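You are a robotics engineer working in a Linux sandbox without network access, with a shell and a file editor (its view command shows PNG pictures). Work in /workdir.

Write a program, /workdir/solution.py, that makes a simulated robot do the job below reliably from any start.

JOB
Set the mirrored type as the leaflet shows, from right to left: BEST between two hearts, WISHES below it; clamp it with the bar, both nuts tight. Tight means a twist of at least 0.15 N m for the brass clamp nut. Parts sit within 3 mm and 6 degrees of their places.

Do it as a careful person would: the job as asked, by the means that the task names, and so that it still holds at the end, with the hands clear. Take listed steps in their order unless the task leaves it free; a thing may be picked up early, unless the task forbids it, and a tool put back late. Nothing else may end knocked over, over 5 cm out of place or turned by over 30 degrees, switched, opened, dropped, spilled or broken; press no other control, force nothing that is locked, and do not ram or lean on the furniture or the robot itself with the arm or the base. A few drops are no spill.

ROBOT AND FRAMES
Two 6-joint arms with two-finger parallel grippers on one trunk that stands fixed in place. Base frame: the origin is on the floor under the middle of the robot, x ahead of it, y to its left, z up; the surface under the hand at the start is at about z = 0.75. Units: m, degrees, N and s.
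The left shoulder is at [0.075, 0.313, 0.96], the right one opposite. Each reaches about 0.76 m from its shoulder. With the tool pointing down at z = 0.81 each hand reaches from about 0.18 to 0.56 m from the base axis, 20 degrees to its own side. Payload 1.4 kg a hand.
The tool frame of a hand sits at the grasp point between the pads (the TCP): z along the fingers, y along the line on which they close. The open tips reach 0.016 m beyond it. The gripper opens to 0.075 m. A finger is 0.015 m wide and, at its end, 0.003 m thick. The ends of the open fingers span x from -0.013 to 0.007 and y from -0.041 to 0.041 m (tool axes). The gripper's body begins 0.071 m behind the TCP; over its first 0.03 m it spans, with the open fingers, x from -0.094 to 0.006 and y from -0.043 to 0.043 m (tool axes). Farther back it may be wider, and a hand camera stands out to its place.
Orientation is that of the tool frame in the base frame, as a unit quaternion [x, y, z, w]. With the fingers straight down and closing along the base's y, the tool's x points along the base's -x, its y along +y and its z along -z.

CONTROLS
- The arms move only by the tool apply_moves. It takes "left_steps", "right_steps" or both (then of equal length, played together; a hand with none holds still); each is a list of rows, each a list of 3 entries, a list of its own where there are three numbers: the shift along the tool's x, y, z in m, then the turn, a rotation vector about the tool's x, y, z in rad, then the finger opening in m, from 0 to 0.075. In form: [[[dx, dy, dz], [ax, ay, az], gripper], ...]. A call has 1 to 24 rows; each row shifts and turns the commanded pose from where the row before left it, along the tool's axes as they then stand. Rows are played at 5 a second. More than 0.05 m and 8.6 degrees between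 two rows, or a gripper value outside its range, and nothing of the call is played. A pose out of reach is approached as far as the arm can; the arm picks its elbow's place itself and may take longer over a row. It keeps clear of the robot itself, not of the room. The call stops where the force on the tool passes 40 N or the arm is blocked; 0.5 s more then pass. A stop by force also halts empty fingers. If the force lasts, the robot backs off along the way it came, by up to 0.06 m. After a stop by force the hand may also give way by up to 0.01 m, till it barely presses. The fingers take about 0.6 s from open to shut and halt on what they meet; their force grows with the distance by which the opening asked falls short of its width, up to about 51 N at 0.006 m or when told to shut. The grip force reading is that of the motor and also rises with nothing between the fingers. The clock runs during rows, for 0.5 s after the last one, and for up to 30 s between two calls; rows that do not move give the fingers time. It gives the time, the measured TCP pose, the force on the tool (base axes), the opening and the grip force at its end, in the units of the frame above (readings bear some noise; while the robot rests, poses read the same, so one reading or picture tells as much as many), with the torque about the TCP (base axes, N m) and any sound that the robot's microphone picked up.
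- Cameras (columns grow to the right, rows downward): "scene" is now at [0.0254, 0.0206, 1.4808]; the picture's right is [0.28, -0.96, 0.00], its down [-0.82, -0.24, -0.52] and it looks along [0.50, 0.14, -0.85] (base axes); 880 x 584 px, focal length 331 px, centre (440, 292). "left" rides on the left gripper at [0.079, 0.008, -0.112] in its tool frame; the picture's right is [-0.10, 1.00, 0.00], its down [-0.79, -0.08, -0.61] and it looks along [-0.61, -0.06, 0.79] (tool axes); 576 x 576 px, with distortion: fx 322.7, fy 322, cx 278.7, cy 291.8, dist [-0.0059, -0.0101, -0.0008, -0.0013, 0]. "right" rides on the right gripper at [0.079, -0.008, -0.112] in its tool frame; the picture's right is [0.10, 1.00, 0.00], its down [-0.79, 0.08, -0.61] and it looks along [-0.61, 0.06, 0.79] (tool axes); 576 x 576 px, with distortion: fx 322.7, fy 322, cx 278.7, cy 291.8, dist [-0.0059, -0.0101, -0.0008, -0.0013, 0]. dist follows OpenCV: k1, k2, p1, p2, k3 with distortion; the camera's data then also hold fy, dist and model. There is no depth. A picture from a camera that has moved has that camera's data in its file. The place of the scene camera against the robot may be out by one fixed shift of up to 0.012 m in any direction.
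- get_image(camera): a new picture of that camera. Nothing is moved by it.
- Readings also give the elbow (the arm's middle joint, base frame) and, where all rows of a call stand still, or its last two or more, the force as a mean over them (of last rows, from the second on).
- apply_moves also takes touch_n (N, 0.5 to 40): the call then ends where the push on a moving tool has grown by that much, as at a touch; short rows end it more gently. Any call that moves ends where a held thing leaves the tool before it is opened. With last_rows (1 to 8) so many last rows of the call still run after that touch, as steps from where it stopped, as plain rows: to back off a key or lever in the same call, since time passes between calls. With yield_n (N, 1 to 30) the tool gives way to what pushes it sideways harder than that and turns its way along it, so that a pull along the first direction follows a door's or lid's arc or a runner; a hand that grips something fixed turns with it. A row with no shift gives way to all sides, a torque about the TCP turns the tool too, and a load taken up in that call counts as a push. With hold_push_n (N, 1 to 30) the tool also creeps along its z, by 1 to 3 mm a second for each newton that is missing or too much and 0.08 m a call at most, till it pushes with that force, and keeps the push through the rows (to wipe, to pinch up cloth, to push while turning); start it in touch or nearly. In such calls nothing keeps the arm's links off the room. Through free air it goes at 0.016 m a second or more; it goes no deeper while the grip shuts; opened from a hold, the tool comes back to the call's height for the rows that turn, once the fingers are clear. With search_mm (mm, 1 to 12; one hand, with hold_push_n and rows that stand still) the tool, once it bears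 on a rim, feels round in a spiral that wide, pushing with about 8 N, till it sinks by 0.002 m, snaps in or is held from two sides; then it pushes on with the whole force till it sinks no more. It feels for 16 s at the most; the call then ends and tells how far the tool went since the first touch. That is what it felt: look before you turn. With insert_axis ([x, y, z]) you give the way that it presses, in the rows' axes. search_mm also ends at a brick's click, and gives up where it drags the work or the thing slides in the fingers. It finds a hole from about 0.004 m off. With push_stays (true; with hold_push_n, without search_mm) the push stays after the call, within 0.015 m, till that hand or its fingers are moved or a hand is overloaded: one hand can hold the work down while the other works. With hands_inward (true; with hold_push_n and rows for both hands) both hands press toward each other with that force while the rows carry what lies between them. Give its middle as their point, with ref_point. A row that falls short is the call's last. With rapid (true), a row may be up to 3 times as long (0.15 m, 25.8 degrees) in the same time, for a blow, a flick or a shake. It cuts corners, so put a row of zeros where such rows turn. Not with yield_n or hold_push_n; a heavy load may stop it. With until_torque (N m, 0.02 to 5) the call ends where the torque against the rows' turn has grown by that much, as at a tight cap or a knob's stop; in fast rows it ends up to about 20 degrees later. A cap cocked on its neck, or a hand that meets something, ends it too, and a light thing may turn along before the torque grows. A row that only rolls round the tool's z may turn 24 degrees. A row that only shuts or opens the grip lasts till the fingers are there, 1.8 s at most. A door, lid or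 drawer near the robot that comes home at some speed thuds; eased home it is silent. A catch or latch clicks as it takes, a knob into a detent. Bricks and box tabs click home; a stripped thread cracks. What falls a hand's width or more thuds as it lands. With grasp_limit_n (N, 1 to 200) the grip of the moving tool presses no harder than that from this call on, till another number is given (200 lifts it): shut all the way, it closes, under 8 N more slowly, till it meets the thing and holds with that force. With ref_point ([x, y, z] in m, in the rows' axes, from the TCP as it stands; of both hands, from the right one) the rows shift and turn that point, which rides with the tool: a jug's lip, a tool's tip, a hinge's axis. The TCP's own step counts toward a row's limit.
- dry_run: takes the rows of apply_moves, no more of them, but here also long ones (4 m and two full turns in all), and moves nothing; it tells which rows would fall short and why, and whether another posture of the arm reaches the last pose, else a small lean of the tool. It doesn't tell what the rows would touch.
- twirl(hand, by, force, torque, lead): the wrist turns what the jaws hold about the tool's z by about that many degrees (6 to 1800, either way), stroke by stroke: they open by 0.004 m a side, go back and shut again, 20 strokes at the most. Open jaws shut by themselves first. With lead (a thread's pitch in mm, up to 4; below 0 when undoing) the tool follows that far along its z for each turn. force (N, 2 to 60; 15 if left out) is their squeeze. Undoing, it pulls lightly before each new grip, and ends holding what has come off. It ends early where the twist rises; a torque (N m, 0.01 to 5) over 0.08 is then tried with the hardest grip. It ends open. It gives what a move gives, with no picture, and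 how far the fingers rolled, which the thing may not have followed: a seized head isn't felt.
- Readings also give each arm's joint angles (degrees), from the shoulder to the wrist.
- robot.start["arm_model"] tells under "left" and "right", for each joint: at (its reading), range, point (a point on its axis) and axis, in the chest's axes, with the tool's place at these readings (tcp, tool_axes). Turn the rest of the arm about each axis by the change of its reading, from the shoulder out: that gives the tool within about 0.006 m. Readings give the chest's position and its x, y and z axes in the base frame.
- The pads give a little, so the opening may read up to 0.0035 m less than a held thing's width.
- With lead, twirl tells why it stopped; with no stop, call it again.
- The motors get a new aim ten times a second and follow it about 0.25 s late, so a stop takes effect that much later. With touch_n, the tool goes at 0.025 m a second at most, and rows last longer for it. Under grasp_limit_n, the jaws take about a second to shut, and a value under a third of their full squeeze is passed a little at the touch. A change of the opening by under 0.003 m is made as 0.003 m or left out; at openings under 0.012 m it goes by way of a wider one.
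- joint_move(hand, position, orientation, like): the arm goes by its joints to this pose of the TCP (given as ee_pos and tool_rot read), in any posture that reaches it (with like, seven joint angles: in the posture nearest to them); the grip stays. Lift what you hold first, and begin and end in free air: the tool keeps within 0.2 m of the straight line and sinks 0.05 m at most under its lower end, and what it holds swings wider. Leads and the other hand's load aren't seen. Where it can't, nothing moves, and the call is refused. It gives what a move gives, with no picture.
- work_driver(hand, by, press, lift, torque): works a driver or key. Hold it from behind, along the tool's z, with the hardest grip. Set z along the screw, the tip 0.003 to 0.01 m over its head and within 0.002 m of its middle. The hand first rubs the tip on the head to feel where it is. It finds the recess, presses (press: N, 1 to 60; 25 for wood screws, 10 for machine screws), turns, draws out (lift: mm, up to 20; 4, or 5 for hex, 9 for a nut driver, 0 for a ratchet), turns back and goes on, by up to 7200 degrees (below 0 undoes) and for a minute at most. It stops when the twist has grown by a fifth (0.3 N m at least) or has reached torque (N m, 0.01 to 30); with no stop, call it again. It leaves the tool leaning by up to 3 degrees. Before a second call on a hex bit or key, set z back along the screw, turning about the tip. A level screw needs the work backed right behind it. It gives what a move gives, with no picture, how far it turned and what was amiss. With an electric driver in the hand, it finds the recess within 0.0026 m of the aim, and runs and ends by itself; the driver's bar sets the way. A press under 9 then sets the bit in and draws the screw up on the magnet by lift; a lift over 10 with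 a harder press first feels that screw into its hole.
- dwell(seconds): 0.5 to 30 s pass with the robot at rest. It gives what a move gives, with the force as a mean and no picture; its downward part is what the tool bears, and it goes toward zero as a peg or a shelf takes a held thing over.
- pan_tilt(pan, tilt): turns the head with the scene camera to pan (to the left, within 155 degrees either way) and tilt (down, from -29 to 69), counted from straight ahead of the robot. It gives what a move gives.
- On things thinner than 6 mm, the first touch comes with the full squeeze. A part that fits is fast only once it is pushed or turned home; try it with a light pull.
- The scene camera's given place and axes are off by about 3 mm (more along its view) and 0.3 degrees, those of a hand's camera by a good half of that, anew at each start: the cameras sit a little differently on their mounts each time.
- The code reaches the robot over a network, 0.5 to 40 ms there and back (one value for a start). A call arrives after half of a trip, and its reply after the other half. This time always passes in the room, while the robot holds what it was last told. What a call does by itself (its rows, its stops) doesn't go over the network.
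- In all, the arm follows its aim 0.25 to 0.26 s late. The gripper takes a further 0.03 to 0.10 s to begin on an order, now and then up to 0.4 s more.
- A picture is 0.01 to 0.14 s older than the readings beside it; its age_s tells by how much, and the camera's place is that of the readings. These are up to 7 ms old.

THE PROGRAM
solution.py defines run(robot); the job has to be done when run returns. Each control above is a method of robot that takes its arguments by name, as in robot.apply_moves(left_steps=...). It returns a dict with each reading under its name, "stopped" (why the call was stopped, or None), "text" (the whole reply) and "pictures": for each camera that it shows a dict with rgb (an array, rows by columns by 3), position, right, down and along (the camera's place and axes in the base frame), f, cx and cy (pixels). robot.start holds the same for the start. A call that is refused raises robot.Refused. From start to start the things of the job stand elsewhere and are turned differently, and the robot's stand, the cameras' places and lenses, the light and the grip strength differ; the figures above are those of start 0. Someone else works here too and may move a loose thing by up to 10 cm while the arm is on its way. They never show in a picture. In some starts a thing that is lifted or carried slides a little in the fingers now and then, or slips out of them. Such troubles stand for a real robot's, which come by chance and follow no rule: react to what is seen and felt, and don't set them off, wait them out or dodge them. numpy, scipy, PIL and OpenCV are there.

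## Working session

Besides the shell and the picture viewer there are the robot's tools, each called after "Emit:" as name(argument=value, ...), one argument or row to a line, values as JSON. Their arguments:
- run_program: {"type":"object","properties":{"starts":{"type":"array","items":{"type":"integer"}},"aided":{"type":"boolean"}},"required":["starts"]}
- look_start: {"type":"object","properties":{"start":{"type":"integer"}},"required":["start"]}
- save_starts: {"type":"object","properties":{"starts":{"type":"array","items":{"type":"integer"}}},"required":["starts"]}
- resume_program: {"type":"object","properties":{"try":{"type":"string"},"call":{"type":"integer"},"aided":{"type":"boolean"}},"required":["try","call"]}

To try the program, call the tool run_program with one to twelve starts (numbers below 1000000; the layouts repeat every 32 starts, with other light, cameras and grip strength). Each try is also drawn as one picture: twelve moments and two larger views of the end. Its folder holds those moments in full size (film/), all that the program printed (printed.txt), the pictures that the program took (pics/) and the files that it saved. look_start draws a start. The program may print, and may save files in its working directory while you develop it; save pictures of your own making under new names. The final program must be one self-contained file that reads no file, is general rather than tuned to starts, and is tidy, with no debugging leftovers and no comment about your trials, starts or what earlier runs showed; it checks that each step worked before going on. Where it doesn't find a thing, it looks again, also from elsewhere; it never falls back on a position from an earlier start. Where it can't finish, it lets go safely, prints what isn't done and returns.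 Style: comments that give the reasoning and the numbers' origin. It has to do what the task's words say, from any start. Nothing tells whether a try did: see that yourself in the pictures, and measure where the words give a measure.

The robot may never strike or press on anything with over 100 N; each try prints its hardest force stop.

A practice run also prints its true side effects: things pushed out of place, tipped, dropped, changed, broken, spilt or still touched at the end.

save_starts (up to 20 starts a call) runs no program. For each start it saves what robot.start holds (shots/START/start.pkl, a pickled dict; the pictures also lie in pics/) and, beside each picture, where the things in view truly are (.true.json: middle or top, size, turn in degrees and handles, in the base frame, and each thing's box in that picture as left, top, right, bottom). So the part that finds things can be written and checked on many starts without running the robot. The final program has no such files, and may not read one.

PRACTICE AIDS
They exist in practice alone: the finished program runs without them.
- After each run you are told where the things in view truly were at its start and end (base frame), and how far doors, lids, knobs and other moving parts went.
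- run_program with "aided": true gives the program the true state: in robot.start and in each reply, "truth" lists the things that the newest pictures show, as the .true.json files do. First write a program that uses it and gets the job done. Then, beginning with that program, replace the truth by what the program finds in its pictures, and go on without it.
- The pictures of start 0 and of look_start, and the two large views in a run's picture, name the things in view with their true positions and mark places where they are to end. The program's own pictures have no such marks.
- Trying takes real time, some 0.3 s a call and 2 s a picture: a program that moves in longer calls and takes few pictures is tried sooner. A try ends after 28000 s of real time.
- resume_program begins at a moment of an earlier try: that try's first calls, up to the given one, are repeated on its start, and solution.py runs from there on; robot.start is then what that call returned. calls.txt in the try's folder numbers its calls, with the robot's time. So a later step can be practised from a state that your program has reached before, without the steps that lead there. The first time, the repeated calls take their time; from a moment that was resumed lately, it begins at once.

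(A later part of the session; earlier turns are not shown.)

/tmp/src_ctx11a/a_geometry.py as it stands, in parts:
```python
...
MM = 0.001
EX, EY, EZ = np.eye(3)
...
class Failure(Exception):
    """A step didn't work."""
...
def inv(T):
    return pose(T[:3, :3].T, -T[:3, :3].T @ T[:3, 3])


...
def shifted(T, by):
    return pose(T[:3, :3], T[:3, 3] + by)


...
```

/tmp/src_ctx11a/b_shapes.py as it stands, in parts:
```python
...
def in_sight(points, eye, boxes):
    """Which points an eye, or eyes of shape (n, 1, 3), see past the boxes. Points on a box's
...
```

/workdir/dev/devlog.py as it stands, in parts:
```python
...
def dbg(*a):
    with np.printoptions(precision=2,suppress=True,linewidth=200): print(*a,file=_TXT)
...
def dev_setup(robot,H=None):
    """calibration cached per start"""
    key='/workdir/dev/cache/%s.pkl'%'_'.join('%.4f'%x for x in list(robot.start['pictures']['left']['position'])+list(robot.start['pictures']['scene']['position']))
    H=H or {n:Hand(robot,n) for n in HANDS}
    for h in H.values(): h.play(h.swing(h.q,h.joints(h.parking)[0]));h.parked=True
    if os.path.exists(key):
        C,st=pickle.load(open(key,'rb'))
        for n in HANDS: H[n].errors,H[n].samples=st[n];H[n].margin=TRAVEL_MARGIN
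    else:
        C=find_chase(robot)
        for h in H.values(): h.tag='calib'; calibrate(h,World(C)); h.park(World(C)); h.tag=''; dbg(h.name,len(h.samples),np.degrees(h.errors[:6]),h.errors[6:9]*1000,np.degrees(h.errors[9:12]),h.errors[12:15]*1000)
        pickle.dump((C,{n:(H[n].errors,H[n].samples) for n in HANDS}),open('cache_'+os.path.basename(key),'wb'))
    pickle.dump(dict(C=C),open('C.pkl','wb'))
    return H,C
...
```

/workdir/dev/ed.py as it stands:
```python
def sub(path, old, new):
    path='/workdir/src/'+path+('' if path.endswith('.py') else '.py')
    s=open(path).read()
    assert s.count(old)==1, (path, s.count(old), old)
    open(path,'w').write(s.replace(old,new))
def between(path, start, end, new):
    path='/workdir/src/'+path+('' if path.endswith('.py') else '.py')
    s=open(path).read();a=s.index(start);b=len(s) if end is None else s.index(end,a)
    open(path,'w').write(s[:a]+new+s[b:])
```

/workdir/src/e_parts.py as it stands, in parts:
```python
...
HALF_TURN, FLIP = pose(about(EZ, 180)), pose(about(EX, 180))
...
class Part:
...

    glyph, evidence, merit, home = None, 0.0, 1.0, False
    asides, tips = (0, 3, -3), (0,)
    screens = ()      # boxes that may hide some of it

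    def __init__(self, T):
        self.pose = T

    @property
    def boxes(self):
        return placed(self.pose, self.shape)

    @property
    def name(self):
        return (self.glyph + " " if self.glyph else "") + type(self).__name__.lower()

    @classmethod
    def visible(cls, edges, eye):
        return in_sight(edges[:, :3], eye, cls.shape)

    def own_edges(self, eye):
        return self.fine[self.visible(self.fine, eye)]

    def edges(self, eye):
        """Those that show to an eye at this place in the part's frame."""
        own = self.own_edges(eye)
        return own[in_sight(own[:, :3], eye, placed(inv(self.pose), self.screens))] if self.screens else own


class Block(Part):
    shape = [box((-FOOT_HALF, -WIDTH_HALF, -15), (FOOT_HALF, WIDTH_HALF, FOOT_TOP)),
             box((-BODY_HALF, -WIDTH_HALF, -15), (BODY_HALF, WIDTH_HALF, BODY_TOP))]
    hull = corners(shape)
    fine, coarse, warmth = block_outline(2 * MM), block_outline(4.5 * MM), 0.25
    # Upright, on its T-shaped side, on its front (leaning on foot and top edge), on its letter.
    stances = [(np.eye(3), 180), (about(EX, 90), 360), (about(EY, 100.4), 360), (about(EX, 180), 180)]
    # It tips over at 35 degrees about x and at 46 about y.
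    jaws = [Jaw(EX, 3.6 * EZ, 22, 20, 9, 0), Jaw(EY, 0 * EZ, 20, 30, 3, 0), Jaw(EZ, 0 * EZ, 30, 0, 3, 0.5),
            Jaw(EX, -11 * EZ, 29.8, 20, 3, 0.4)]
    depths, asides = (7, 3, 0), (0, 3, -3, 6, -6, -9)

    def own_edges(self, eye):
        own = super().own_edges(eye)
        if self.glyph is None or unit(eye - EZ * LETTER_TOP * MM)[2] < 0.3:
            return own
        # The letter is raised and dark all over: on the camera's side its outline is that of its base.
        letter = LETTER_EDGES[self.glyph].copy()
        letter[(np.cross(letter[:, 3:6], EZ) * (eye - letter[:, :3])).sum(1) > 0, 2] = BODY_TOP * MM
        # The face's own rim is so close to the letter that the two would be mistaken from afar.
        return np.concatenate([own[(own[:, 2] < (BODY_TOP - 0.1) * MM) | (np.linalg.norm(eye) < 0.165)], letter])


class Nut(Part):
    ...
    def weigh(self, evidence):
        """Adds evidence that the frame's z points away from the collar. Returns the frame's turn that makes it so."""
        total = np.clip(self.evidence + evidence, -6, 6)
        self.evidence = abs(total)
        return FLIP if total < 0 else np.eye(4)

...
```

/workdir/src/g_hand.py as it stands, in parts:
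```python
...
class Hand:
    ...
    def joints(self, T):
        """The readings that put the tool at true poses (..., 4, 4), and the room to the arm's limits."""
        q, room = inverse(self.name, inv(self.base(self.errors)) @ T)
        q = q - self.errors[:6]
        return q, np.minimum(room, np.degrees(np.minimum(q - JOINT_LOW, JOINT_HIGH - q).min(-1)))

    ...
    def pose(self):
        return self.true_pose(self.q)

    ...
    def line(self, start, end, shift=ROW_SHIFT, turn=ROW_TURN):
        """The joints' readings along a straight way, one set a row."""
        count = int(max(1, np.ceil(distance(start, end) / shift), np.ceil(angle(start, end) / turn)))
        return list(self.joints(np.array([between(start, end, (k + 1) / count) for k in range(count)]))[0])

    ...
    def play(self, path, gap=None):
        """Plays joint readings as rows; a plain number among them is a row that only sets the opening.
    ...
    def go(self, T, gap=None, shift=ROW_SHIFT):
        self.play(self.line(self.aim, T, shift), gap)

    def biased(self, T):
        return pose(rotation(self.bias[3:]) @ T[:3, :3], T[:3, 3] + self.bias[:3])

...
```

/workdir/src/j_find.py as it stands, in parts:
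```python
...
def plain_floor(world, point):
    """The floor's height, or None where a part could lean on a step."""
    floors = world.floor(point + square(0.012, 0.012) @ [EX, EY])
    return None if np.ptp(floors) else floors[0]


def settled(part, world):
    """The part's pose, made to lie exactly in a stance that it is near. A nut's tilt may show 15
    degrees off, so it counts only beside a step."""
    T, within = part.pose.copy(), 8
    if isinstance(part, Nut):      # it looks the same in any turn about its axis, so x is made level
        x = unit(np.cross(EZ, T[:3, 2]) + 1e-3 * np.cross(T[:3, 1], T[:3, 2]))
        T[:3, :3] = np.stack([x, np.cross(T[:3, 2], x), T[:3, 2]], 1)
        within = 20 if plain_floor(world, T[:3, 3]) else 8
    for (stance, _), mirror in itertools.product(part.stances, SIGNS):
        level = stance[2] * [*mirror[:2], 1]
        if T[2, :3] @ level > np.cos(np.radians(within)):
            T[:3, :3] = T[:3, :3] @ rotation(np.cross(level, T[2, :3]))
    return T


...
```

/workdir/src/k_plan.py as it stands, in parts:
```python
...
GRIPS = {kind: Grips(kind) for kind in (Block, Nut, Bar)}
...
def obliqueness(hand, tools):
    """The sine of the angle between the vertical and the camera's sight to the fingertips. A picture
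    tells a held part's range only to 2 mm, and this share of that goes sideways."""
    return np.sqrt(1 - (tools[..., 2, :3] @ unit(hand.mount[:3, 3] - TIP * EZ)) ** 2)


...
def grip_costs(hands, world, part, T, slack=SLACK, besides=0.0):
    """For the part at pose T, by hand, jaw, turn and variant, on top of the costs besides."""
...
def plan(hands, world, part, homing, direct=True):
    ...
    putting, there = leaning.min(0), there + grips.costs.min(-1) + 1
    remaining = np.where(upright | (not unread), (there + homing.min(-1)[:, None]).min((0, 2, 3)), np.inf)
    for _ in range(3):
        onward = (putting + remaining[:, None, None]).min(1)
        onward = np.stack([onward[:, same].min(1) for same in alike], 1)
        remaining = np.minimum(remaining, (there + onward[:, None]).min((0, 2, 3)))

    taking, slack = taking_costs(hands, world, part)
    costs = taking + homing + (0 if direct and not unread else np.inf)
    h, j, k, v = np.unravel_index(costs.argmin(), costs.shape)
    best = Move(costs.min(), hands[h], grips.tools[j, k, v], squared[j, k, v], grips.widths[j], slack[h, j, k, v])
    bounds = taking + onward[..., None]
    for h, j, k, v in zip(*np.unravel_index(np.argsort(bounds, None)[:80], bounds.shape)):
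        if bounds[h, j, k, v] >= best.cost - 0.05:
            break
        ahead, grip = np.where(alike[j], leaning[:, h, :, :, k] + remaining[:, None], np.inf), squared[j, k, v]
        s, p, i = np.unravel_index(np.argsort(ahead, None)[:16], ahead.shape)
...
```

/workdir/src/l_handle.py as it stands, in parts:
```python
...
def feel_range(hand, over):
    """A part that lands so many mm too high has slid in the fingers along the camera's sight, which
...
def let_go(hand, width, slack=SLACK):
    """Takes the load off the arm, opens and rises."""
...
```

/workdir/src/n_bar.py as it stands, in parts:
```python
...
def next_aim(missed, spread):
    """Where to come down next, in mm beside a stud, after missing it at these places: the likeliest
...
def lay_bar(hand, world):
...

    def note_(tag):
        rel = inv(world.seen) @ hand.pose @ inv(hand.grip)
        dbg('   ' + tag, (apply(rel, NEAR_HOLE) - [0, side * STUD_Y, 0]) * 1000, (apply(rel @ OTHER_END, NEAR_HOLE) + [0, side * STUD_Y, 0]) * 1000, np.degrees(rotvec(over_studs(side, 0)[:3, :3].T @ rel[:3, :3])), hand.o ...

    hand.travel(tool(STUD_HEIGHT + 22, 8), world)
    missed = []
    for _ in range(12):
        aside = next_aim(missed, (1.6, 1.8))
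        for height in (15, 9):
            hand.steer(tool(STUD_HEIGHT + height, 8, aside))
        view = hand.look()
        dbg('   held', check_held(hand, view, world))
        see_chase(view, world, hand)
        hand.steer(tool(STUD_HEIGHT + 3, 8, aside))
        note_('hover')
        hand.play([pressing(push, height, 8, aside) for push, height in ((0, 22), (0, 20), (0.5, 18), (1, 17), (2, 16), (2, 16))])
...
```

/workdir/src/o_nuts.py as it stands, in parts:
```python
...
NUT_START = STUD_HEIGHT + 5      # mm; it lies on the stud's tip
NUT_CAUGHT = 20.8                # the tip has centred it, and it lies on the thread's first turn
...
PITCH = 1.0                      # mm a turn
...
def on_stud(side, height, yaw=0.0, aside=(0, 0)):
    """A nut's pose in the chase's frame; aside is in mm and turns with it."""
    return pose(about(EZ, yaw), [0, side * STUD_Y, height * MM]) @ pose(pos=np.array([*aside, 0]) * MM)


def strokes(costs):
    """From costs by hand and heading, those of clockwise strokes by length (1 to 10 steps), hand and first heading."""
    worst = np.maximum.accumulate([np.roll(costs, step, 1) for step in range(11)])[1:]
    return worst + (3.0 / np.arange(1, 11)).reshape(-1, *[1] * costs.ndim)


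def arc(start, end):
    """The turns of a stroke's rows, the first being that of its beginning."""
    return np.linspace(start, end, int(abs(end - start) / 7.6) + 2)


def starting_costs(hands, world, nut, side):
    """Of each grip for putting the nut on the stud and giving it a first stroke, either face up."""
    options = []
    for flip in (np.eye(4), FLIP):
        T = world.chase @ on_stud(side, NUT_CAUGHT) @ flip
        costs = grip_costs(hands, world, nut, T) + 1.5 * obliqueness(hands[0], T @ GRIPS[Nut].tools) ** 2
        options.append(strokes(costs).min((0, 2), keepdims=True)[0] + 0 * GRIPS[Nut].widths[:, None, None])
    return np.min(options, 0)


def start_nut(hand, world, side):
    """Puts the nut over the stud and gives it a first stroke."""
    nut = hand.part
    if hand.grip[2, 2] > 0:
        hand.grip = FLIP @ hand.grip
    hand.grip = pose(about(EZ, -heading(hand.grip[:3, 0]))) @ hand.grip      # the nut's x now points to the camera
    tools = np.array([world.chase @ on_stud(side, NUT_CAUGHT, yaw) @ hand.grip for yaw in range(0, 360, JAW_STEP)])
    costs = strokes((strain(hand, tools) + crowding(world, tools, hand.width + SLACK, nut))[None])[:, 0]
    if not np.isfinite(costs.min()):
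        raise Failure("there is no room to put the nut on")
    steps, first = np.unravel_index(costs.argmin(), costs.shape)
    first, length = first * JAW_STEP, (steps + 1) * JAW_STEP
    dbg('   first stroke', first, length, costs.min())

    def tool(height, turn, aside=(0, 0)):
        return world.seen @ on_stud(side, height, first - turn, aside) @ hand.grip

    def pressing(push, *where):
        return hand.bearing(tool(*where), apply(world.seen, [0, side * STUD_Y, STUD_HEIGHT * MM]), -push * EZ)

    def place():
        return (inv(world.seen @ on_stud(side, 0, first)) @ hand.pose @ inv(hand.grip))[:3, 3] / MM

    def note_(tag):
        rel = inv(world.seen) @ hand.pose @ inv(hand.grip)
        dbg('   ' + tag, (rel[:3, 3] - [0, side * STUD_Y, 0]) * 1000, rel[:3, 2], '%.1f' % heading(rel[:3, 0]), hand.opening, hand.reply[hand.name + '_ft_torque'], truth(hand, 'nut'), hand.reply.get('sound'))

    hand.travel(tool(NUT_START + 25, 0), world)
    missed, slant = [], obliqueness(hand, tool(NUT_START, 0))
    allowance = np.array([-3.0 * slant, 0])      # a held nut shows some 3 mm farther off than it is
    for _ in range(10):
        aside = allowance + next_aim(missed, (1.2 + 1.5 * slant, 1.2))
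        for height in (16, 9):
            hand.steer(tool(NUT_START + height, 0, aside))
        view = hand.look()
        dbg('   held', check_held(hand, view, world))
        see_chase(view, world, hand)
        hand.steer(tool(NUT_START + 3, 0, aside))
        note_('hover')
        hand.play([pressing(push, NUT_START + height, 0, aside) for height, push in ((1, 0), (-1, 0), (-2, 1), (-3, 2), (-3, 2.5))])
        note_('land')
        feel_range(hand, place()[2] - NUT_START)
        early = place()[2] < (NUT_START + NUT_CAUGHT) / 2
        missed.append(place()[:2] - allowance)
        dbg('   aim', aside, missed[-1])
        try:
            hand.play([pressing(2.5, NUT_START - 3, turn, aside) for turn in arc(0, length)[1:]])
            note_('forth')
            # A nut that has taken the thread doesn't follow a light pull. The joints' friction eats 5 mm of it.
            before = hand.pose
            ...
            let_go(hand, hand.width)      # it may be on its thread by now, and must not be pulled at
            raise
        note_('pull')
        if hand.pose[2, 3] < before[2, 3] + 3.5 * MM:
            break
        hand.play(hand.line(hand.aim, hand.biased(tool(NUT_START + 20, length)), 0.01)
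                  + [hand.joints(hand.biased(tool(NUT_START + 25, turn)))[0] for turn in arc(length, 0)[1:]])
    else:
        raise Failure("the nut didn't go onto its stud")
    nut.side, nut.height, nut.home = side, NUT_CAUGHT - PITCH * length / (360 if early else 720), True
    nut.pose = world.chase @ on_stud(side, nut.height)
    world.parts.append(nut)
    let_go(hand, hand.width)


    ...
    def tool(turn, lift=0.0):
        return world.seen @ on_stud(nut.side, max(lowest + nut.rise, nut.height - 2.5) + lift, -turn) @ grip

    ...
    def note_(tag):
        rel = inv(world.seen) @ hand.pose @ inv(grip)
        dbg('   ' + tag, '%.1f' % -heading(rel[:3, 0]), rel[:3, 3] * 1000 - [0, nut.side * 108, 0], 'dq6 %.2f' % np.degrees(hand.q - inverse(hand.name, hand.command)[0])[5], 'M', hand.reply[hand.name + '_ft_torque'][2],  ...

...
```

```bash
cd /workdir && cat dev/t100.py && python3 dev/t100.py 28 | tail -120; grep -n "STUD_TOP_Z\|^CHASE_Z" src/d_chase.py
```

```text
import re,glob,sys,numpy as np
rows=[]
def vec(s): return [float(x) for x in s.replace(',',' ').split()]
for f in sorted(glob.glob('/workdir/runs/0[23]*_start*/dev.txt')):
    run=f.split('/')[-2]
    if int(run[:3])<int(sys.argv[1]): continue
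    L=open(f).read().split('\n');cur=None;hd=''
    for l in L:
        if l.startswith('## nut'): hd=l;n=0
        m=re.match(r'\s+(hover|land|forth|pull) \[(.*?)\] \[(.*?)\] (\S+) (\S+) \[(.*?)\] (\[.*\]) ',l)
        if m and hd:
            tag=m[1];p=vec(m[2]);tr=[t for t in eval(m[7]) if abs(abs(t[0][1])-108)<14 and abs(t[0][0])<14 and t[0][2]>17]
            if tag=='hover': cur=dict(run=run,hand=hd.split()[2],z=re.search(r' z \[(.*?)\]',hd)[1],n=n);n+=1;rows.append(cur)
            if cur is not None: cur[tag]=(p,tr[-1] if tr else None,float(m[4]))
for r in rows:
    if 'pull' not in r: print(r['run'],'incomplete');continue
    def t(k):
        x=r[k][1]
        return '   ?  ' if x is None else '%2d %2d %2d t%-3d'%(x[0][0],x[0][1]-108*np.sign(x[0][1]),x[0][2],x[1])
    print(r['run'][:3],r['run'][9:].ljust(2),r['hand'][0],r['n'],'hd%4d'%r['land'][2],'land %5.1f %5.1f %5.1f'%tuple(r['land'][0]),'|',t('land'),'| forth %5.1f %5.1f %5.1f'%tuple(r['forth'][0]),'|',t('forth'),'| rise %.1f'%(r['pull'][0][2]-r['forth'][0][2]),t('pull')[6:8])
028 8  r 1 hd 105 land   0.3   0.3  27.8 |  0 -3 28 t1   | forth  -7.6   2.3  28.0 | -10  6 28 t2   | rise 4.3 18
028 8  r 2 hd 105 land   1.8   1.3  27.2 |  1 -2 28 t1   | forth  -6.7   2.5  27.2 | -8  5 28 t2   | rise 4.7  3
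028 8  r 3 hd 105 land  -1.1   0.3  28.1 | -1 -2 28 t1   | forth  -9.4   2.9  27.4 | -10  5 28 t1   | rise 5.9  3
028 8  r 4 hd 104 land  -0.7   0.9  27.1 | -1 -2 28 t0   | forth  -7.2   5.1  27.5 | -9  9 28 t1   | rise 5.0  3
028 8  r 5 hd 105 land  -1.3  -0.6  27.3 | -2 -3 28 t0   | forth  -4.2   2.1  27.3 | -5  4 28 t1   | rise 8.0 35
028 8  r 0 hd 165 land  -0.7   2.3  27.6 |  0 -3 28 t0   | forth  -1.1  -4.6  27.1 |  0 -5 28 t0   | rise 6.1 33
028 8  r 1 hd 165 land   1.1   0.9  26.8 |  1 -3 28 t1   | forth  -3.1   1.4  26.6 | -5  5 28 t1   | rise 4.1 31
028 8  r 2 hd 165 land   2.5   1.9  26.3 |  2 -1 28 t1   | forth  -0.8  -2.4  26.2 | -2  0 28 t0   | rise 7.4 34
028 8  r 3 hd 164 land  -1.3   0.4  26.1 | -1 -3 28 t1   | forth  -3.5  -1.2  25.8 | -4  0 28 t1   | rise 10.6 37
028 8  r 4 hd 165 land  -1.1   4.5  27.3 | -1 -1 28 t0   | forth  -0.4   1.4  26.9 | -1  1 28 t0   | rise 9.4 36
028 8  r 5 hd 164 land  -0.5  -2.2  26.6 | -1 -5 28 t0   | forth  -7.7  -1.8  27.2 | -8  0 28 t1   | rise 4.0  3
028 8  r 0 hd 150 land  -0.3   0.2  26.4 |  0 -3 28 t1   | forth   4.8  -1.4  26.5 |  4  2 28 t2   | rise 11.1 38
028 8  r 1 hd 150 land  -0.5  -0.8  26.1 | -1 -5 28 t1   | forth   0.2   2.2  26.1 | -1  4 28 t1   | rise 5.3 32
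028 8  r 2 hd 150 land   1.5   0.7  25.5 |  2 -4 28 t1   | forth  -3.0   0.3  25.8 | -4  3 28 t1   | rise 5.3 32
028 8  r 3 hd 149 land  -2.7  -0.2  25.8 | -3 -3 28 t1   | forth  -3.7   2.0  26.3 | -5  6 28 t1   | rise 6.4 33
028 8  r 4 hd 150 land  -0.3   2.4  26.7 | -1  0 28 t1   | forth  -1.9   0.8  27.3 | -3  3 28 t0   | rise 9.9 37
028 8  r 5 hd 149 land  -0.9  -1.4  26.1 | -1 -4 28 t0   | forth  -3.0  -3.9  26.0 | -3 -2 27 t0   | rise 5.9 32
028 8  r 0 hd 134 land  -0.3   1.0  27.3 |  1 -2 28 t1   | forth  -4.6  -4.5  27.3 | -4 -2 28 t1   | rise 3.3 30
028 8  r 0 hd  13 land   7.0  -0.9  22.6 | 13  0 24 t2   | forth -15.9  -3.9  24.2 | -13  0 24 t2   | rise 3.1  2
029 15 r 0 hd -90 land  -0.3   2.9  25.8 |  2  2 26 t1   | forth  -0.1  -1.5  20.5 | -1  1 21 t0   | rise 1.5 21
029 15 l 0 hd-135 land   0.6   0.5  19.8 | -1  1 21 t0   | forth  -0.3  -3.1  19.9 | -1  1 20 t0   | rise 0.4 20
029 16 r 0 hd -89 land  -0.9   2.7  20.2 | -1  1 21 t0   | forth   2.4   0.7  20.4 | -1  1 20 t0   | rise 0.8 20
029 16 l 0 hd-149 land   0.6   0.8  19.4 | -1  1 21 t0   | forth  -0.5  -1.9  19.1 | -1  1 20 t0   | rise 0.8 20
029 17 r 0 hd -75 land  -1.8   3.0  25.4 | -5  3 26 t0   | forth   1.5  -2.7  25.9 |  0  0 26 t1   | rise 4.9 31
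029 17 r 1 hd -75 land  -0.3   0.1  25.8 | -4  2 26 t0   | forth  -0.0  -1.6  20.7 | -1  1 21 t0   | rise 1.1 21
029 17 l 0 hd-149 land   4.1   1.6  25.1 |  1  0 26 t1   | forth  -1.4   1.5  19.9 | -1  1 20 t0   | rise 1.1 20
029 19 r 0 hd -90 land  -1.7   2.0  20.0 | -1  1 21 t0   | forth  -1.9  -1.6  19.3 | -1  1 20 t0   | rise 1.0 20
029 19 l 0 hd-135 land   2.5   1.6  24.2 |  2  1 26 t0   | forth  -0.5  -2.5  19.4 |  0  1 20 t0   | rise 0.2 20
029 22 r 0 hd-120 land   1.0   2.1  18.8 | -1  1 21 t0   | forth  -2.9  -1.8  18.4 | -1  1 20 t0   | rise 1.6 20
029 22 r 0 hd -89 land  -0.8   3.0  23.2 | -1 -1 26 t1   | forth   0.2  -0.4  17.9 | -1  1 20 t0   | rise 1.6 20
029 4  r 0 hd-104 land   1.1   1.7  25.9 |  2  1 26 t1   | forth   1.1  -3.9  20.3 | -1  1 21 t0   | rise 1.6 21
029 4  l 0 hd-150 land   1.5   1.1  26.4 |  2  2 26 t1   | forth  -1.6  -3.6  20.8 | -1  1 20 t0   | rise 1.8 20
029 5  r 0 hd-104 land  -0.0   3.5  26.5 | -1  2 26 t0   | forth  -1.5  -2.6  20.6 | -1  0 20 t0   | rise 1.3 20
029 5  l 0 hd-150 land   2.1   0.3  24.9 |  2  0 26 t1   | forth  -0.7  -1.7  19.3 |  0  0 20 t0   | rise 1.1 20
029 6  r 0 hd -74 land  -2.0   2.4  21.1 | -1  1 21 t0   | forth  -0.5  -3.5  21.4 | -1  1 20 t0   | rise 0.6 20
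029 6  l 0 hd-149 land   1.3   1.8  20.4 | -1  1 21 t0   | forth  -0.4  -1.9  20.3 | -1  1 20 t0   | rise 1.5 20
029 8  r 0 hd -74 land  -1.8   2.4  23.9 | -2 -1 26 t1   | forth   0.7  -1.4  18.9 | -1  1 21 t0   | rise 1.0 21
029 8  l 0 hd-150 land   2.3   2.0  26.0 |  2  3 26 t1   | forth   0.3  -5.0  26.5 |  1  0 26 t1   | rise 9.4 35
029 8  l 1 hd-150 land   0.1   0.6  20.6 | -1  1 21 t0   | forth  -1.4  -3.8  20.5 | -1  1 20 t0   | rise 0.7 20
030 4  l 0 hd-135 land   1.1   1.3  20.0 |  0  0 21 t0   | forth   0.2  -5.3  19.5 |  0  0 20 t0   | rise 1.8 20
030 6  l 0 hd-149 land   0.2   0.6  21.4 |  0  0 21 t0   | forth  -0.5  -2.5  20.8 |  0  0 20 t0   | rise 1.3 20
031 16 l 0 hd-149 land   1.0   0.1  19.8 |  0  0 21 t0   | forth  -0.4  -1.1  18.8 |  0  0 20 t0   | rise 1.6 20
031 4  l 0 hd-134 land   1.2   1.2  19.4 |  0  0 21 t0   | forth  -1.2  -5.8  18.6 |  0  0 20 t0   | rise 2.1 20
032 20 r 0 hd-105 land   0.9   1.9  26.4 |  2  2 26 t0   | forth   0.4  -5.2  20.5 | -1  1 20 t0   | rise 1.1 20
032 20 l 0 hd-149 land   2.8   0.2  26.2 |  2  1 26 t1   | forth   1.6  -0.9  26.0 |  0  3 26 t1   | rise 6.0 31
032 20 l 1 hd-149 land  -0.6   1.5  26.4 | -2  2 26 t1   | forth   0.6  -3.2  20.9 | -1  1 20 t0   | rise 0.7 20
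032 21 r 0 hd -74 land   0.2   2.8  20.1 | -1  1 21 t0   | forth   0.8  -2.3  19.8 | -1  1 20 t0   | rise 1.6 20
032 21 l 0 hd-135 land   0.4   1.2  20.5 | -1  1 21 t0   | forth  -1.9  -2.1  19.6 | -1  1 20 t0   | rise 1.6 20
032 23 r 0 hd -90 land  -2.1   2.1  17.7 | -1  1 21 t0   | forth   1.2  -0.8  18.2 | -1  1 20 t0   | rise 1.4 20
032 23 l 0 hd-149 land   1.2   0.6  19.8 | -1  1 21 t0   | forth   0.7  -2.1  19.5 | -1  1 20 t0   | rise 1.1 20
032 25 r 0 hd-104 land  -0.0   1.9  25.2 | -3  2 26 t2   | forth   0.7  -0.4  19.5 | -1  1 20 t0   | rise 0.4 20
032 25 l 0 hd-135 land   2.6   0.1  24.9 |  0 -1 26 t1   | forth  -1.8  -0.7  19.4 | -1  1 20 t0   | rise 0.4 20
032 26 r 0 hd-104 land   0.4   1.7  20.3 | -1  1 21 t0   | forth  -2.7  -0.3  19.6 | -1  1 20 t0   | rise 1.1 20
032 26 l 0 hd-149 land   3.4   1.4  25.4 |  2  1 26 t1   | forth  -1.6  -2.0  20.2 | -1  1 20 t0   | rise 1.4 20
032 27 r 0 hd-105 land   1.1   0.7  27.1 |  1  2 26 t1   | forth  -2.2  -1.7  27.3 | -3  4 26 t0   | rise 4.0 29
032 27 r 1 hd-105 land  -0.1   4.0  23.9 | -1  4 26 t1   | forth   0.8  -3.8  19.3 | -1  1 20 t0   | rise 0.2 21
032 27 l 0 hd-150 land   2.9  -0.0  24.9 |  2  1 26 t1   | forth  -0.1  -3.1  19.4 | -1  1 20 t0   | rise 1.1 20
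032 28 r 0 hd -89 land  -0.8   2.9  26.5 | -2  3 26 t1   | forth  -0.6  -0.4  20.7 | -1  1 20 t0   | rise 1.3 20
032 28 l 0 hd-150 land   1.9   1.6  20.2 | -1  1 21 t0   | forth  -1.6   0.3  19.5 | -1  1 20 t0   | rise 0.6 20
032 29 r 0 hd -90 land  -0.6   2.0  24.3 | -3  0 26 t0   | forth   1.4   1.1  19.2 | -1  1 20 t0   | rise 0.1 21
032 29 l 0 hd-149 land   1.7  -0.6  25.4 | -1 -1 26 t1   | forth  -2.4  -2.0  20.1 | -1  1 20 t0   | rise 0.8 20
032 31 r 0 hd-105 land   1.7   1.9  27.5 |  3  4 26 t4   | forth  -3.3  -5.4  27.6 | -5 -2 26 t2   | rise 4.4 30
032 31 r 1 hd-105 land  -0.4   2.0  27.2 |  1  3 26 t3   | forth  -2.7  -1.9  27.4 | -4  0 26 t2   | rise 3.8 29
032 31 r 2 hd-104 land  -0.1   0.2  27.0 |  1  1 26 t3   | forth  -2.4  -3.7  26.9 | -5  1 26 t2   | rise 6.3 32
032 31 r 3 hd-105 land   1.2   4.8  27.1 |  3  6 26 t3   | forth  -0.8  -8.0  26.7 | -1 -6 26 t2   | rise 5.8 31
032 31 r 4 hd-105 land   1.5   3.6  27.5 |  3  5 26 t3   | forth  -1.2  -7.6  26.2 | -3 -2 26 t2   | rise 5.6 31
032 31 r 5 hd-104 land  -1.5   0.4  19.9 | -1  1 21 t0   | forth   0.7  -4.2  19.2 | -1  1 20 t0   | rise 0.3 20
032 31 l 0 hd-134 land   0.3   2.4  23.3 | -2  3 26 t1   | forth   4.8  -6.0  23.1 |  7  0 26 t1   | rise 5.6 31
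032 31 l 1 hd-134 land   1.8   1.4  18.2 | -1  1 21 t0   | forth  -1.4  -3.3  18.0 | -1  1 20 t0   | rise 0.6 20
033 18 r 0 hd -89 land  -0.4   2.7  23.6 |  1 -4 26 t1   | forth  -1.9   2.2  23.8 | -6  2 26 t0   | rise 11.3 36
033 18 r 1 hd -90 land   2.2   0.6  23.9 |  3 -4 26 t1   | forth  -2.6  -0.8  23.1 | -6 -1 26 t1   | rise 11.0 36
033 18 r 2 hd -90 land   0.7   0.4  23.4 |  2 -6 26 t1   | forth  -5.0   0.0  23.3 | -8  0 26 t0   | rise 3.8  2
033 18 r 3 hd -89 land  -0.3   4.3  23.7 |  1 -1 26 t2   | forth  -2.7  -2.5  23.1 | -6 -1 26 t1   | rise 7.6 32
033 18 r 4 hd -90 land   0.9   0.0  24.1 |  1 -4 26 t2   | forth  -4.4   0.1  23.8 | -7  0 26 t1   | rise 5.4 30
033 18 r 5 hd -90 land   0.4   4.3  23.4 |  1 -1 26 t1   | forth  -2.8  -4.4  23.3 | -6 -2 26 t1   | rise 10.0 35
033 18 r 6 hd -90 land  -1.1   1.4  24.1 |  0 -3 26 t2   | forth  -2.5   0.6  23.8 | -5  0 26 t0   | rise 12.9 38
033 18 r 7 hd -90 land  -2.1   6.4  18.4 | -1  1 21 t0   | forth   2.7  -1.7  18.3 | -1  1 20 t0   | rise 0.5 20
033 18 r 0 hd-105 land   2.2   2.6  25.1 |  1 -4 26 t3   | forth   1.8  -1.3  23.7 | -6 -3 26 t2   | rise 6.4 30
033 18 r 1 hd-104 land  -1.5   4.8  24.4 | -2 -3 26 t2   | forth   2.3   0.8  23.5 | -6 -1 26 t1   | rise 1.8 26
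033 18 l 0 hd-164 land   2.5   1.0  24.8 |  1  1 26 t178 | forth   0.3  -3.3  24.3 | -2 -3 26 t177 | rise 5.2 29
033 18 l 1 hd-165 land   4.2   0.8  24.0 |  2  2 26 t178 | forth   0.4  -7.1  23.9 | -1 -4 26 t177 | rise 5.5 30
033 18 l 2 hd-164 land   1.1   1.2  24.0 | -3 -1 26 t178 | forth   2.9   0.4  23.5 |  0  2 26 t176 | rise 5.5 29
033 18 l 3 hd-165 land   0.2  -0.5  23.7 | -4  0 26 t178 | forth   2.7  -1.0  17.0 | -1  1 20 t177 | rise 6.9 25
033 18 l 4 hd-165 land   5.2   1.0  23.4 |  1  1 26 t178 | forth   1.2  -8.1  23.3 | -1 -4 26 t177 | rise 4.2 28
033 18 l 5 hd-164 land   2.5  -0.4  14.2 |    ?   | forth   2.6  -2.3  14.4 |    ?   | rise 7.0 23
033 18 l 6 hd-164 land  -0.8   1.8  22.9 | -6  1 26 t179 | forth   2.6  -0.6  23.3 | -1  3 26 t177 | rise 6.3 31
033 18 l 7 hd-165 land   6.1   3.0  23.0 |  2  3 26 t179 | forth   2.0  -7.0  22.3 |  0 -2 26 t177 | rise 4.5 29
033 18 l 8 hd-164 land  -2.0  -0.7  22.8 | -8 -2 26 t178 | forth  -0.5   1.6  22.7 | -5  4 26 t177 | rise 4.2 29
033 18 l 9 hd-165 land   1.8   1.6  23.2 | -3  2 26 t179 | forth   1.8  -3.0  14.0 |    ?   | rise 5.5 21
033 30 r 0 hd-104 land   1.0   1.7  24.7 |  1  2 26 t1   | forth   2.1  -3.0  18.9 | -1  1 20 t0   | rise 0.5 20
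033 30 l 0 hd-150 land   2.6   0.1  25.0 |  1  1 26 t1   | forth  -0.9   0.6  19.3 | -1  1 20 t0   | rise 0.4 20
033 35 r 0 hd -90 land  -1.2   2.1  24.9 |  0 -1 26 t1   | forth   1.6  -2.2  19.4 | -1  1 20 t0   | rise 0.8 20
033 35 l 0 hd-119 land   1.6   2.4  24.4 |  1  2 26 t0   | forth  -0.1  -5.8  25.3 |  0 -3 26 t0   | rise 6.0 31
033 35 l 1 hd-120 land   1.1  -0.1  24.5 |  1 -1 26 t0   | forth  -1.7  -2.8  18.9 |  0  1 20 t0   | rise 0.8 20
033 36 r 0 hd -89 land   0.4   1.8  27.7 |  1  4 26 t2   | forth   3.8  -4.9  25.7 | -1 -2 26 t1   | rise 3.9 29
033 36 r 1 hd -89 land  -0.5   2.2  25.3 |  0  4 26 t2   | forth   3.4  -6.3  25.6 | -1 -3 26 t1   | rise 2.8 28
033 36 r 0 hd -89 land   0.6   2.8  25.6 |  3  2 26 t1   | forth   0.5  -7.7  25.7 | -1 -7 26 t0   | rise 4.8 30
033 36 r 1 hd -89 land  -2.2   1.0  22.9 | -1  1 21 t0   | forth   1.6  -0.5  21.4 | -1  1 20 t0   | rise 1.0 20
033 36 l 0 hd-149 land   2.9   0.7  24.8 |  2  3 26 t180 | forth  -0.9  -0.5  14.2 |    ?   | rise 6.7 21
033 36 l 1 hd-149 land   2.5  -0.1  25.8 |  2  1 26 t180 | forth  -0.5   0.0  15.7 |    ?   | rise 9.6 24
033 36 l 2 hd-149 land   0.5   1.7  24.0 |  0  2 26 t180 | forth  -0.8   0.3  14.0 |    ?   | rise 8.8 24
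033 36 l 3 hd-149 land  -1.3  -0.3  17.2 | -1  1 19 t180 | forth  -1.5   0.3  13.0 |    ?   | rise 7.6 22
033 36 l 4 hd-149 land  -0.2   0.6  19.7 | -1  1 21 t180 | forth  -1.6  -0.0  12.9 |    ?   | rise 6.5 20
033 36 l 5 hd-149 land   3.5   3.4  23.5 |  2  4 26 t180 | forth  -0.1   0.6  13.8 |    ?   | rise 5.1 20
033 36 l 6 hd-150 land  -0.9   0.4  14.5 |    ?   | forth  -1.1   0.3  13.4 |    ?   | rise 5.2 20
033 36 l 7 hd-149 land   2.0   3.0  23.6 |  2  4 26 t180 | forth  -1.4   0.9  12.9 |    ?   | rise 6.0 20
033 36 l 8 hd-149 land   0.1  -0.7  23.8 | -1 -1 26 t180 | forth  -1.3   1.9  13.0 |    ?   | rise 7.0 21
033 36 l 9 hd-150 land   4.8   2.2  23.9 |  4  2 26 t180 | forth  -1.1  -0.0  13.8 |    ?   | rise 7.8 22
033 41 r 0 hd-120 land  -1.1   2.2  19.9 | -1  1 21 t0   | forth  -1.0  -2.7  19.4 | -1  1 20 t0   | rise 1.1 20
033 41 r 0 hd-104 land   0.2   2.0  20.1 | -1  1 21 t0   | forth   3.1   0.2  20.0 | -1  1 20 t0   | rise 0.2 20
033 42 r 0 hd-105 land   1.9   1.9  26.8 |  3  0 26 t1   | forth   2.8  -6.0  27.4 | -1 -4 26 t1   | rise 7.4 33
033 42 r 1 hd-104 land  -1.6   4.1  25.8 |  0  3 26 t0   | forth   5.6  -3.6  26.1 |  4 -2 26 t0   | rise 6.2 31
033 42 r 2 hd-105 land  -1.3   1.3  21.5 | -1  1 21 t0   | forth   2.9  -2.6  20.7 | -1  1 20 t0   | rise 1.3 20
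033 42 l 0 hd-150 land   0.8   0.9  19.8 | -1  1 21 t0   | forth  -1.6  -0.8  18.6 | -1  1 20 t0   | rise 0.7 20
033 48 r 0 hd -90 land   0.5   2.0  23.4 | -2  0 26 t1   | forth   1.3   0.2  18.2 | -1  1 20 t0   | rise 1.5 20
033 48 l 0 hd-150 land   2.6   0.2  25.4 |  0 -1 26 t1   | forth  -3.0  -1.2  19.6 | -1  1 20 t0   | rise 0.6 20
033 50 r 0 hd -90 land   0.1   2.1  19.9 | -1  1 21 t0   | forth   0.9   0.4  19.1 | -1  1 20 t0   | rise 1.4 20
033 50 r 0 hd-104 land   1.4   3.0  25.1 |  0 -4 26 t1   | forth   1.4   0.1  24.9 | -3 -4 26 t0   | rise 5.3 29
033 50 r 1 hd-105 land  -0.7   1.4  23.7 |  0 -4 26 t1   | forth   2.7  -3.2  23.8 | -1 -4 26 t0   | rise 6.6 31
033 50 r 2 hd-104 land   1.3   5.3  23.4 |  1  0 26 t1   | forth   6.5  -2.0  24.2 |  1 -3 26 t1   | rise 3.2 28
5:DESK_Z, BOARD_Z, CHASE_Z, STUD_TOP_Z, TYPE_TOP_Z = 0.750, 0.759, 0.771, 0.792, 0.795
```

```bash
cd /workdir && cat dev/ed.py && cat > /tmp/e1.py <<'EOF'
import sys; sys.path.insert(0,'/workdir/dev')
from ed import *
f='/workdir/src/o_nuts.py'
between(f,'def starting_costs','def start_nut','''def starting_costs(hands, world, nut, side):
    """Of each grip for putting the nut on the stud and giving it a first stroke."""
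    T = world.chase @ on_stud(side, NUT_CAUGHT)
    costs = grip_costs(hands, world, nut, T) + 1.5 * obliqueness(hands[0], T @ GRIPS[Nut].tools) ** 2
    return strokes(costs).min((0, 2), keepdims=True)[0] + 0 * GRIPS[Nut].widths[:, None, None]


''')
sub(f,'''    if hand.grip[2, 2] > 0:
        hand.grip = FLIP @ hand.grip
''','')
sub(f,'''    def place():
        return (inv(world.seen @ on_stud(side, 0, first)) @ hand.pose @ inv(hand.grip))[:3, 3] / MM
''','''    def place(T):
        return (inv(world.seen @ on_stud(side, 0, first)) @ T @ inv(hand.grip))[:3, 3] / MM
''')
sub(f,'''    allowance = np.array([-3.0 * slant, 0])      # a held nut shows some 3 mm farther off than it is
''','')
sub(f,"aside = allowance + next_aim(missed,","aside = next_aim(missed,")
between(f,"        feel_range(hand, place()[2] - NUT_START)","    else:\n        raise Failure(\"the nut didn't go onto its stud\")",'''        landing = hand.pose
        try:
            hand.play([pressing(2.5, NUT_START - 3, turn, aside) for turn in arc(0, length)[1:]])
            note_('forth')
            # A nut that has taken the thread doesn't follow a light pull. The joints' friction eats 5 to 11 mm
            # of that, so it is longer where the nut seems to have stayed on the tip.
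            turned, pull = hand.pose, 13 * MM if place(hand.pose)[2] < NUT_CAUGHT + 1.4 else 20 * MM
            hand.go(hand.biased(shifted(turned, pull * EZ)), shift=0.005)
        except Failure:
            let_go(hand, hand.width)      # it may be on its thread by now, and must not be pulled at
            raise
        note_('pull')
        if hand.pose[2, 3] < turned[2, 3] + 0.27 * pull:
            break
        hand.play(hand.line(hand.aim, hand.biased(tool(NUT_START + 20, length)), 0.01)
                  + [hand.joints(hand.biased(tool(NUT_START + 25, turn)))[0] for turn in arc(length, 0)[1:]])
        if place(turned)[2] < NUT_CAUGHT - 2:
            hand.grip = nut.weigh(-8) @ hand.grip
            raise Failure("the nut slides over the thread, so it is upside down")
        if place(turned)[2] > NUT_CAUGHT + 1.4:
            feel_range(hand, place(landing)[2] - NUT_START)
        missed.append(place(landing)[:2])
        dbg('   aim', aside, missed[-1])
''')
sub(f,"    nut.side, nut.height, nut.home = side, NUT_CAUGHT - PITCH * length / (360 if early else 720), True",
"""    early = place(landing)[2] < (NUT_START + NUT_CAUGHT) / 2      # else it caught somewhere along the stroke
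    nut.side, nut.height, nut.home = side, NUT_CAUGHT - PITCH * length / (360 if early else 720), True""")

f='/workdir/src/e_parts.py'
sub(f,'''    @classmethod
    def visible(cls, edges, eye):
        return in_sight(edges[:, :3], eye, cls.shape)
''','''    @property
    def ready(self):
        """Whether enough is known about how it lies for it to go home in one grip."""
        return self.pose[2, 2] > np.cos(np.radians(4))

    @classmethod
    def visible(cls, edges, eye):
        return in_sight(edges[:, :3], eye, cls.shape)
''')
sub(f,'''    depths, asides = (7, 3, 0), (0, 3, -3, 6, -6, -9)
''','''    depths, asides = (7, 3, 0), (0, 3, -3, 6, -6, -9)

    @property
    def ready(self):
        return self.glyph is not None
''')
f='/workdir/src/k_plan.py'
sub(f,"(0 if direct and not unread else np.inf)","(0 if direct and part.ready else np.inf)")
f='/workdir/src/j_find.py'
sub(f,'''        within = 20 if plain_floor(world, T[:3, 3]) else 8
''','''        T = T @ FLIP if T[2, 2] < 0 and not part.evidence else T      # till a close view shows its collar
        within = 20 if plain_floor(world, T[:3, 3]) else 8
''')
EOF
python3 /tmp/e1.py && sed -n 25,105p src/o_nuts.py
```

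```text
def sub(path, old, new):
    path='/workdir/src/'+path+('' if path.endswith('.py') else '.py')
    s=open(path).read()
    assert s.count(old)==1, (path, s.count(old), old)
    open(path,'w').write(s.replace(old,new))
def between(path, start, end, new):
    path='/workdir/src/'+path+('' if path.endswith('.py') else '.py')
    s=open(path).read();a=s.index(start);b=len(s) if end is None else s.index(end,a)
    open(path,'w').write(s[:a]+new+s[b:])Traceback (most recent call last):
  File "/tmp/e1.py", line 4, in <module>
    between(f,'def starting_costs','def start_nut','''def starting_costs(hands, world, nut, side):
    ~~~~~~~^^^^^^^^^^^^^^^^^^^^^^^^^^^^^^^^^^^^^^^^^^^^^^^^^^^^^^^^^^^^^^^^^^^^^^^^^^^^^^^^^^^^^^^
        """Of each grip for putting the nut on the stud and giving it a first stroke."""
        ^^^^^^^^^^^^^^^^^^^^^^^^^^^^^^^^^^^^^^^^^^^^^^^^^^^^^^^^^^^^^^^^^^^^^^^^^^^^^^^^
    ...<4 lines>...
    
    
    ''')
    ^^^^
  File "/workdir/dev/ed.py", line 8, in between
    s=open(path).read();a=s.index(start);b=len(s) if end is None else s.index(end,a)
      ~~~~^^^^^^
FileNotFoundError: [Errno 2] No such file or directory: '/workdir/src//workdir/src/o_nuts.py'
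```

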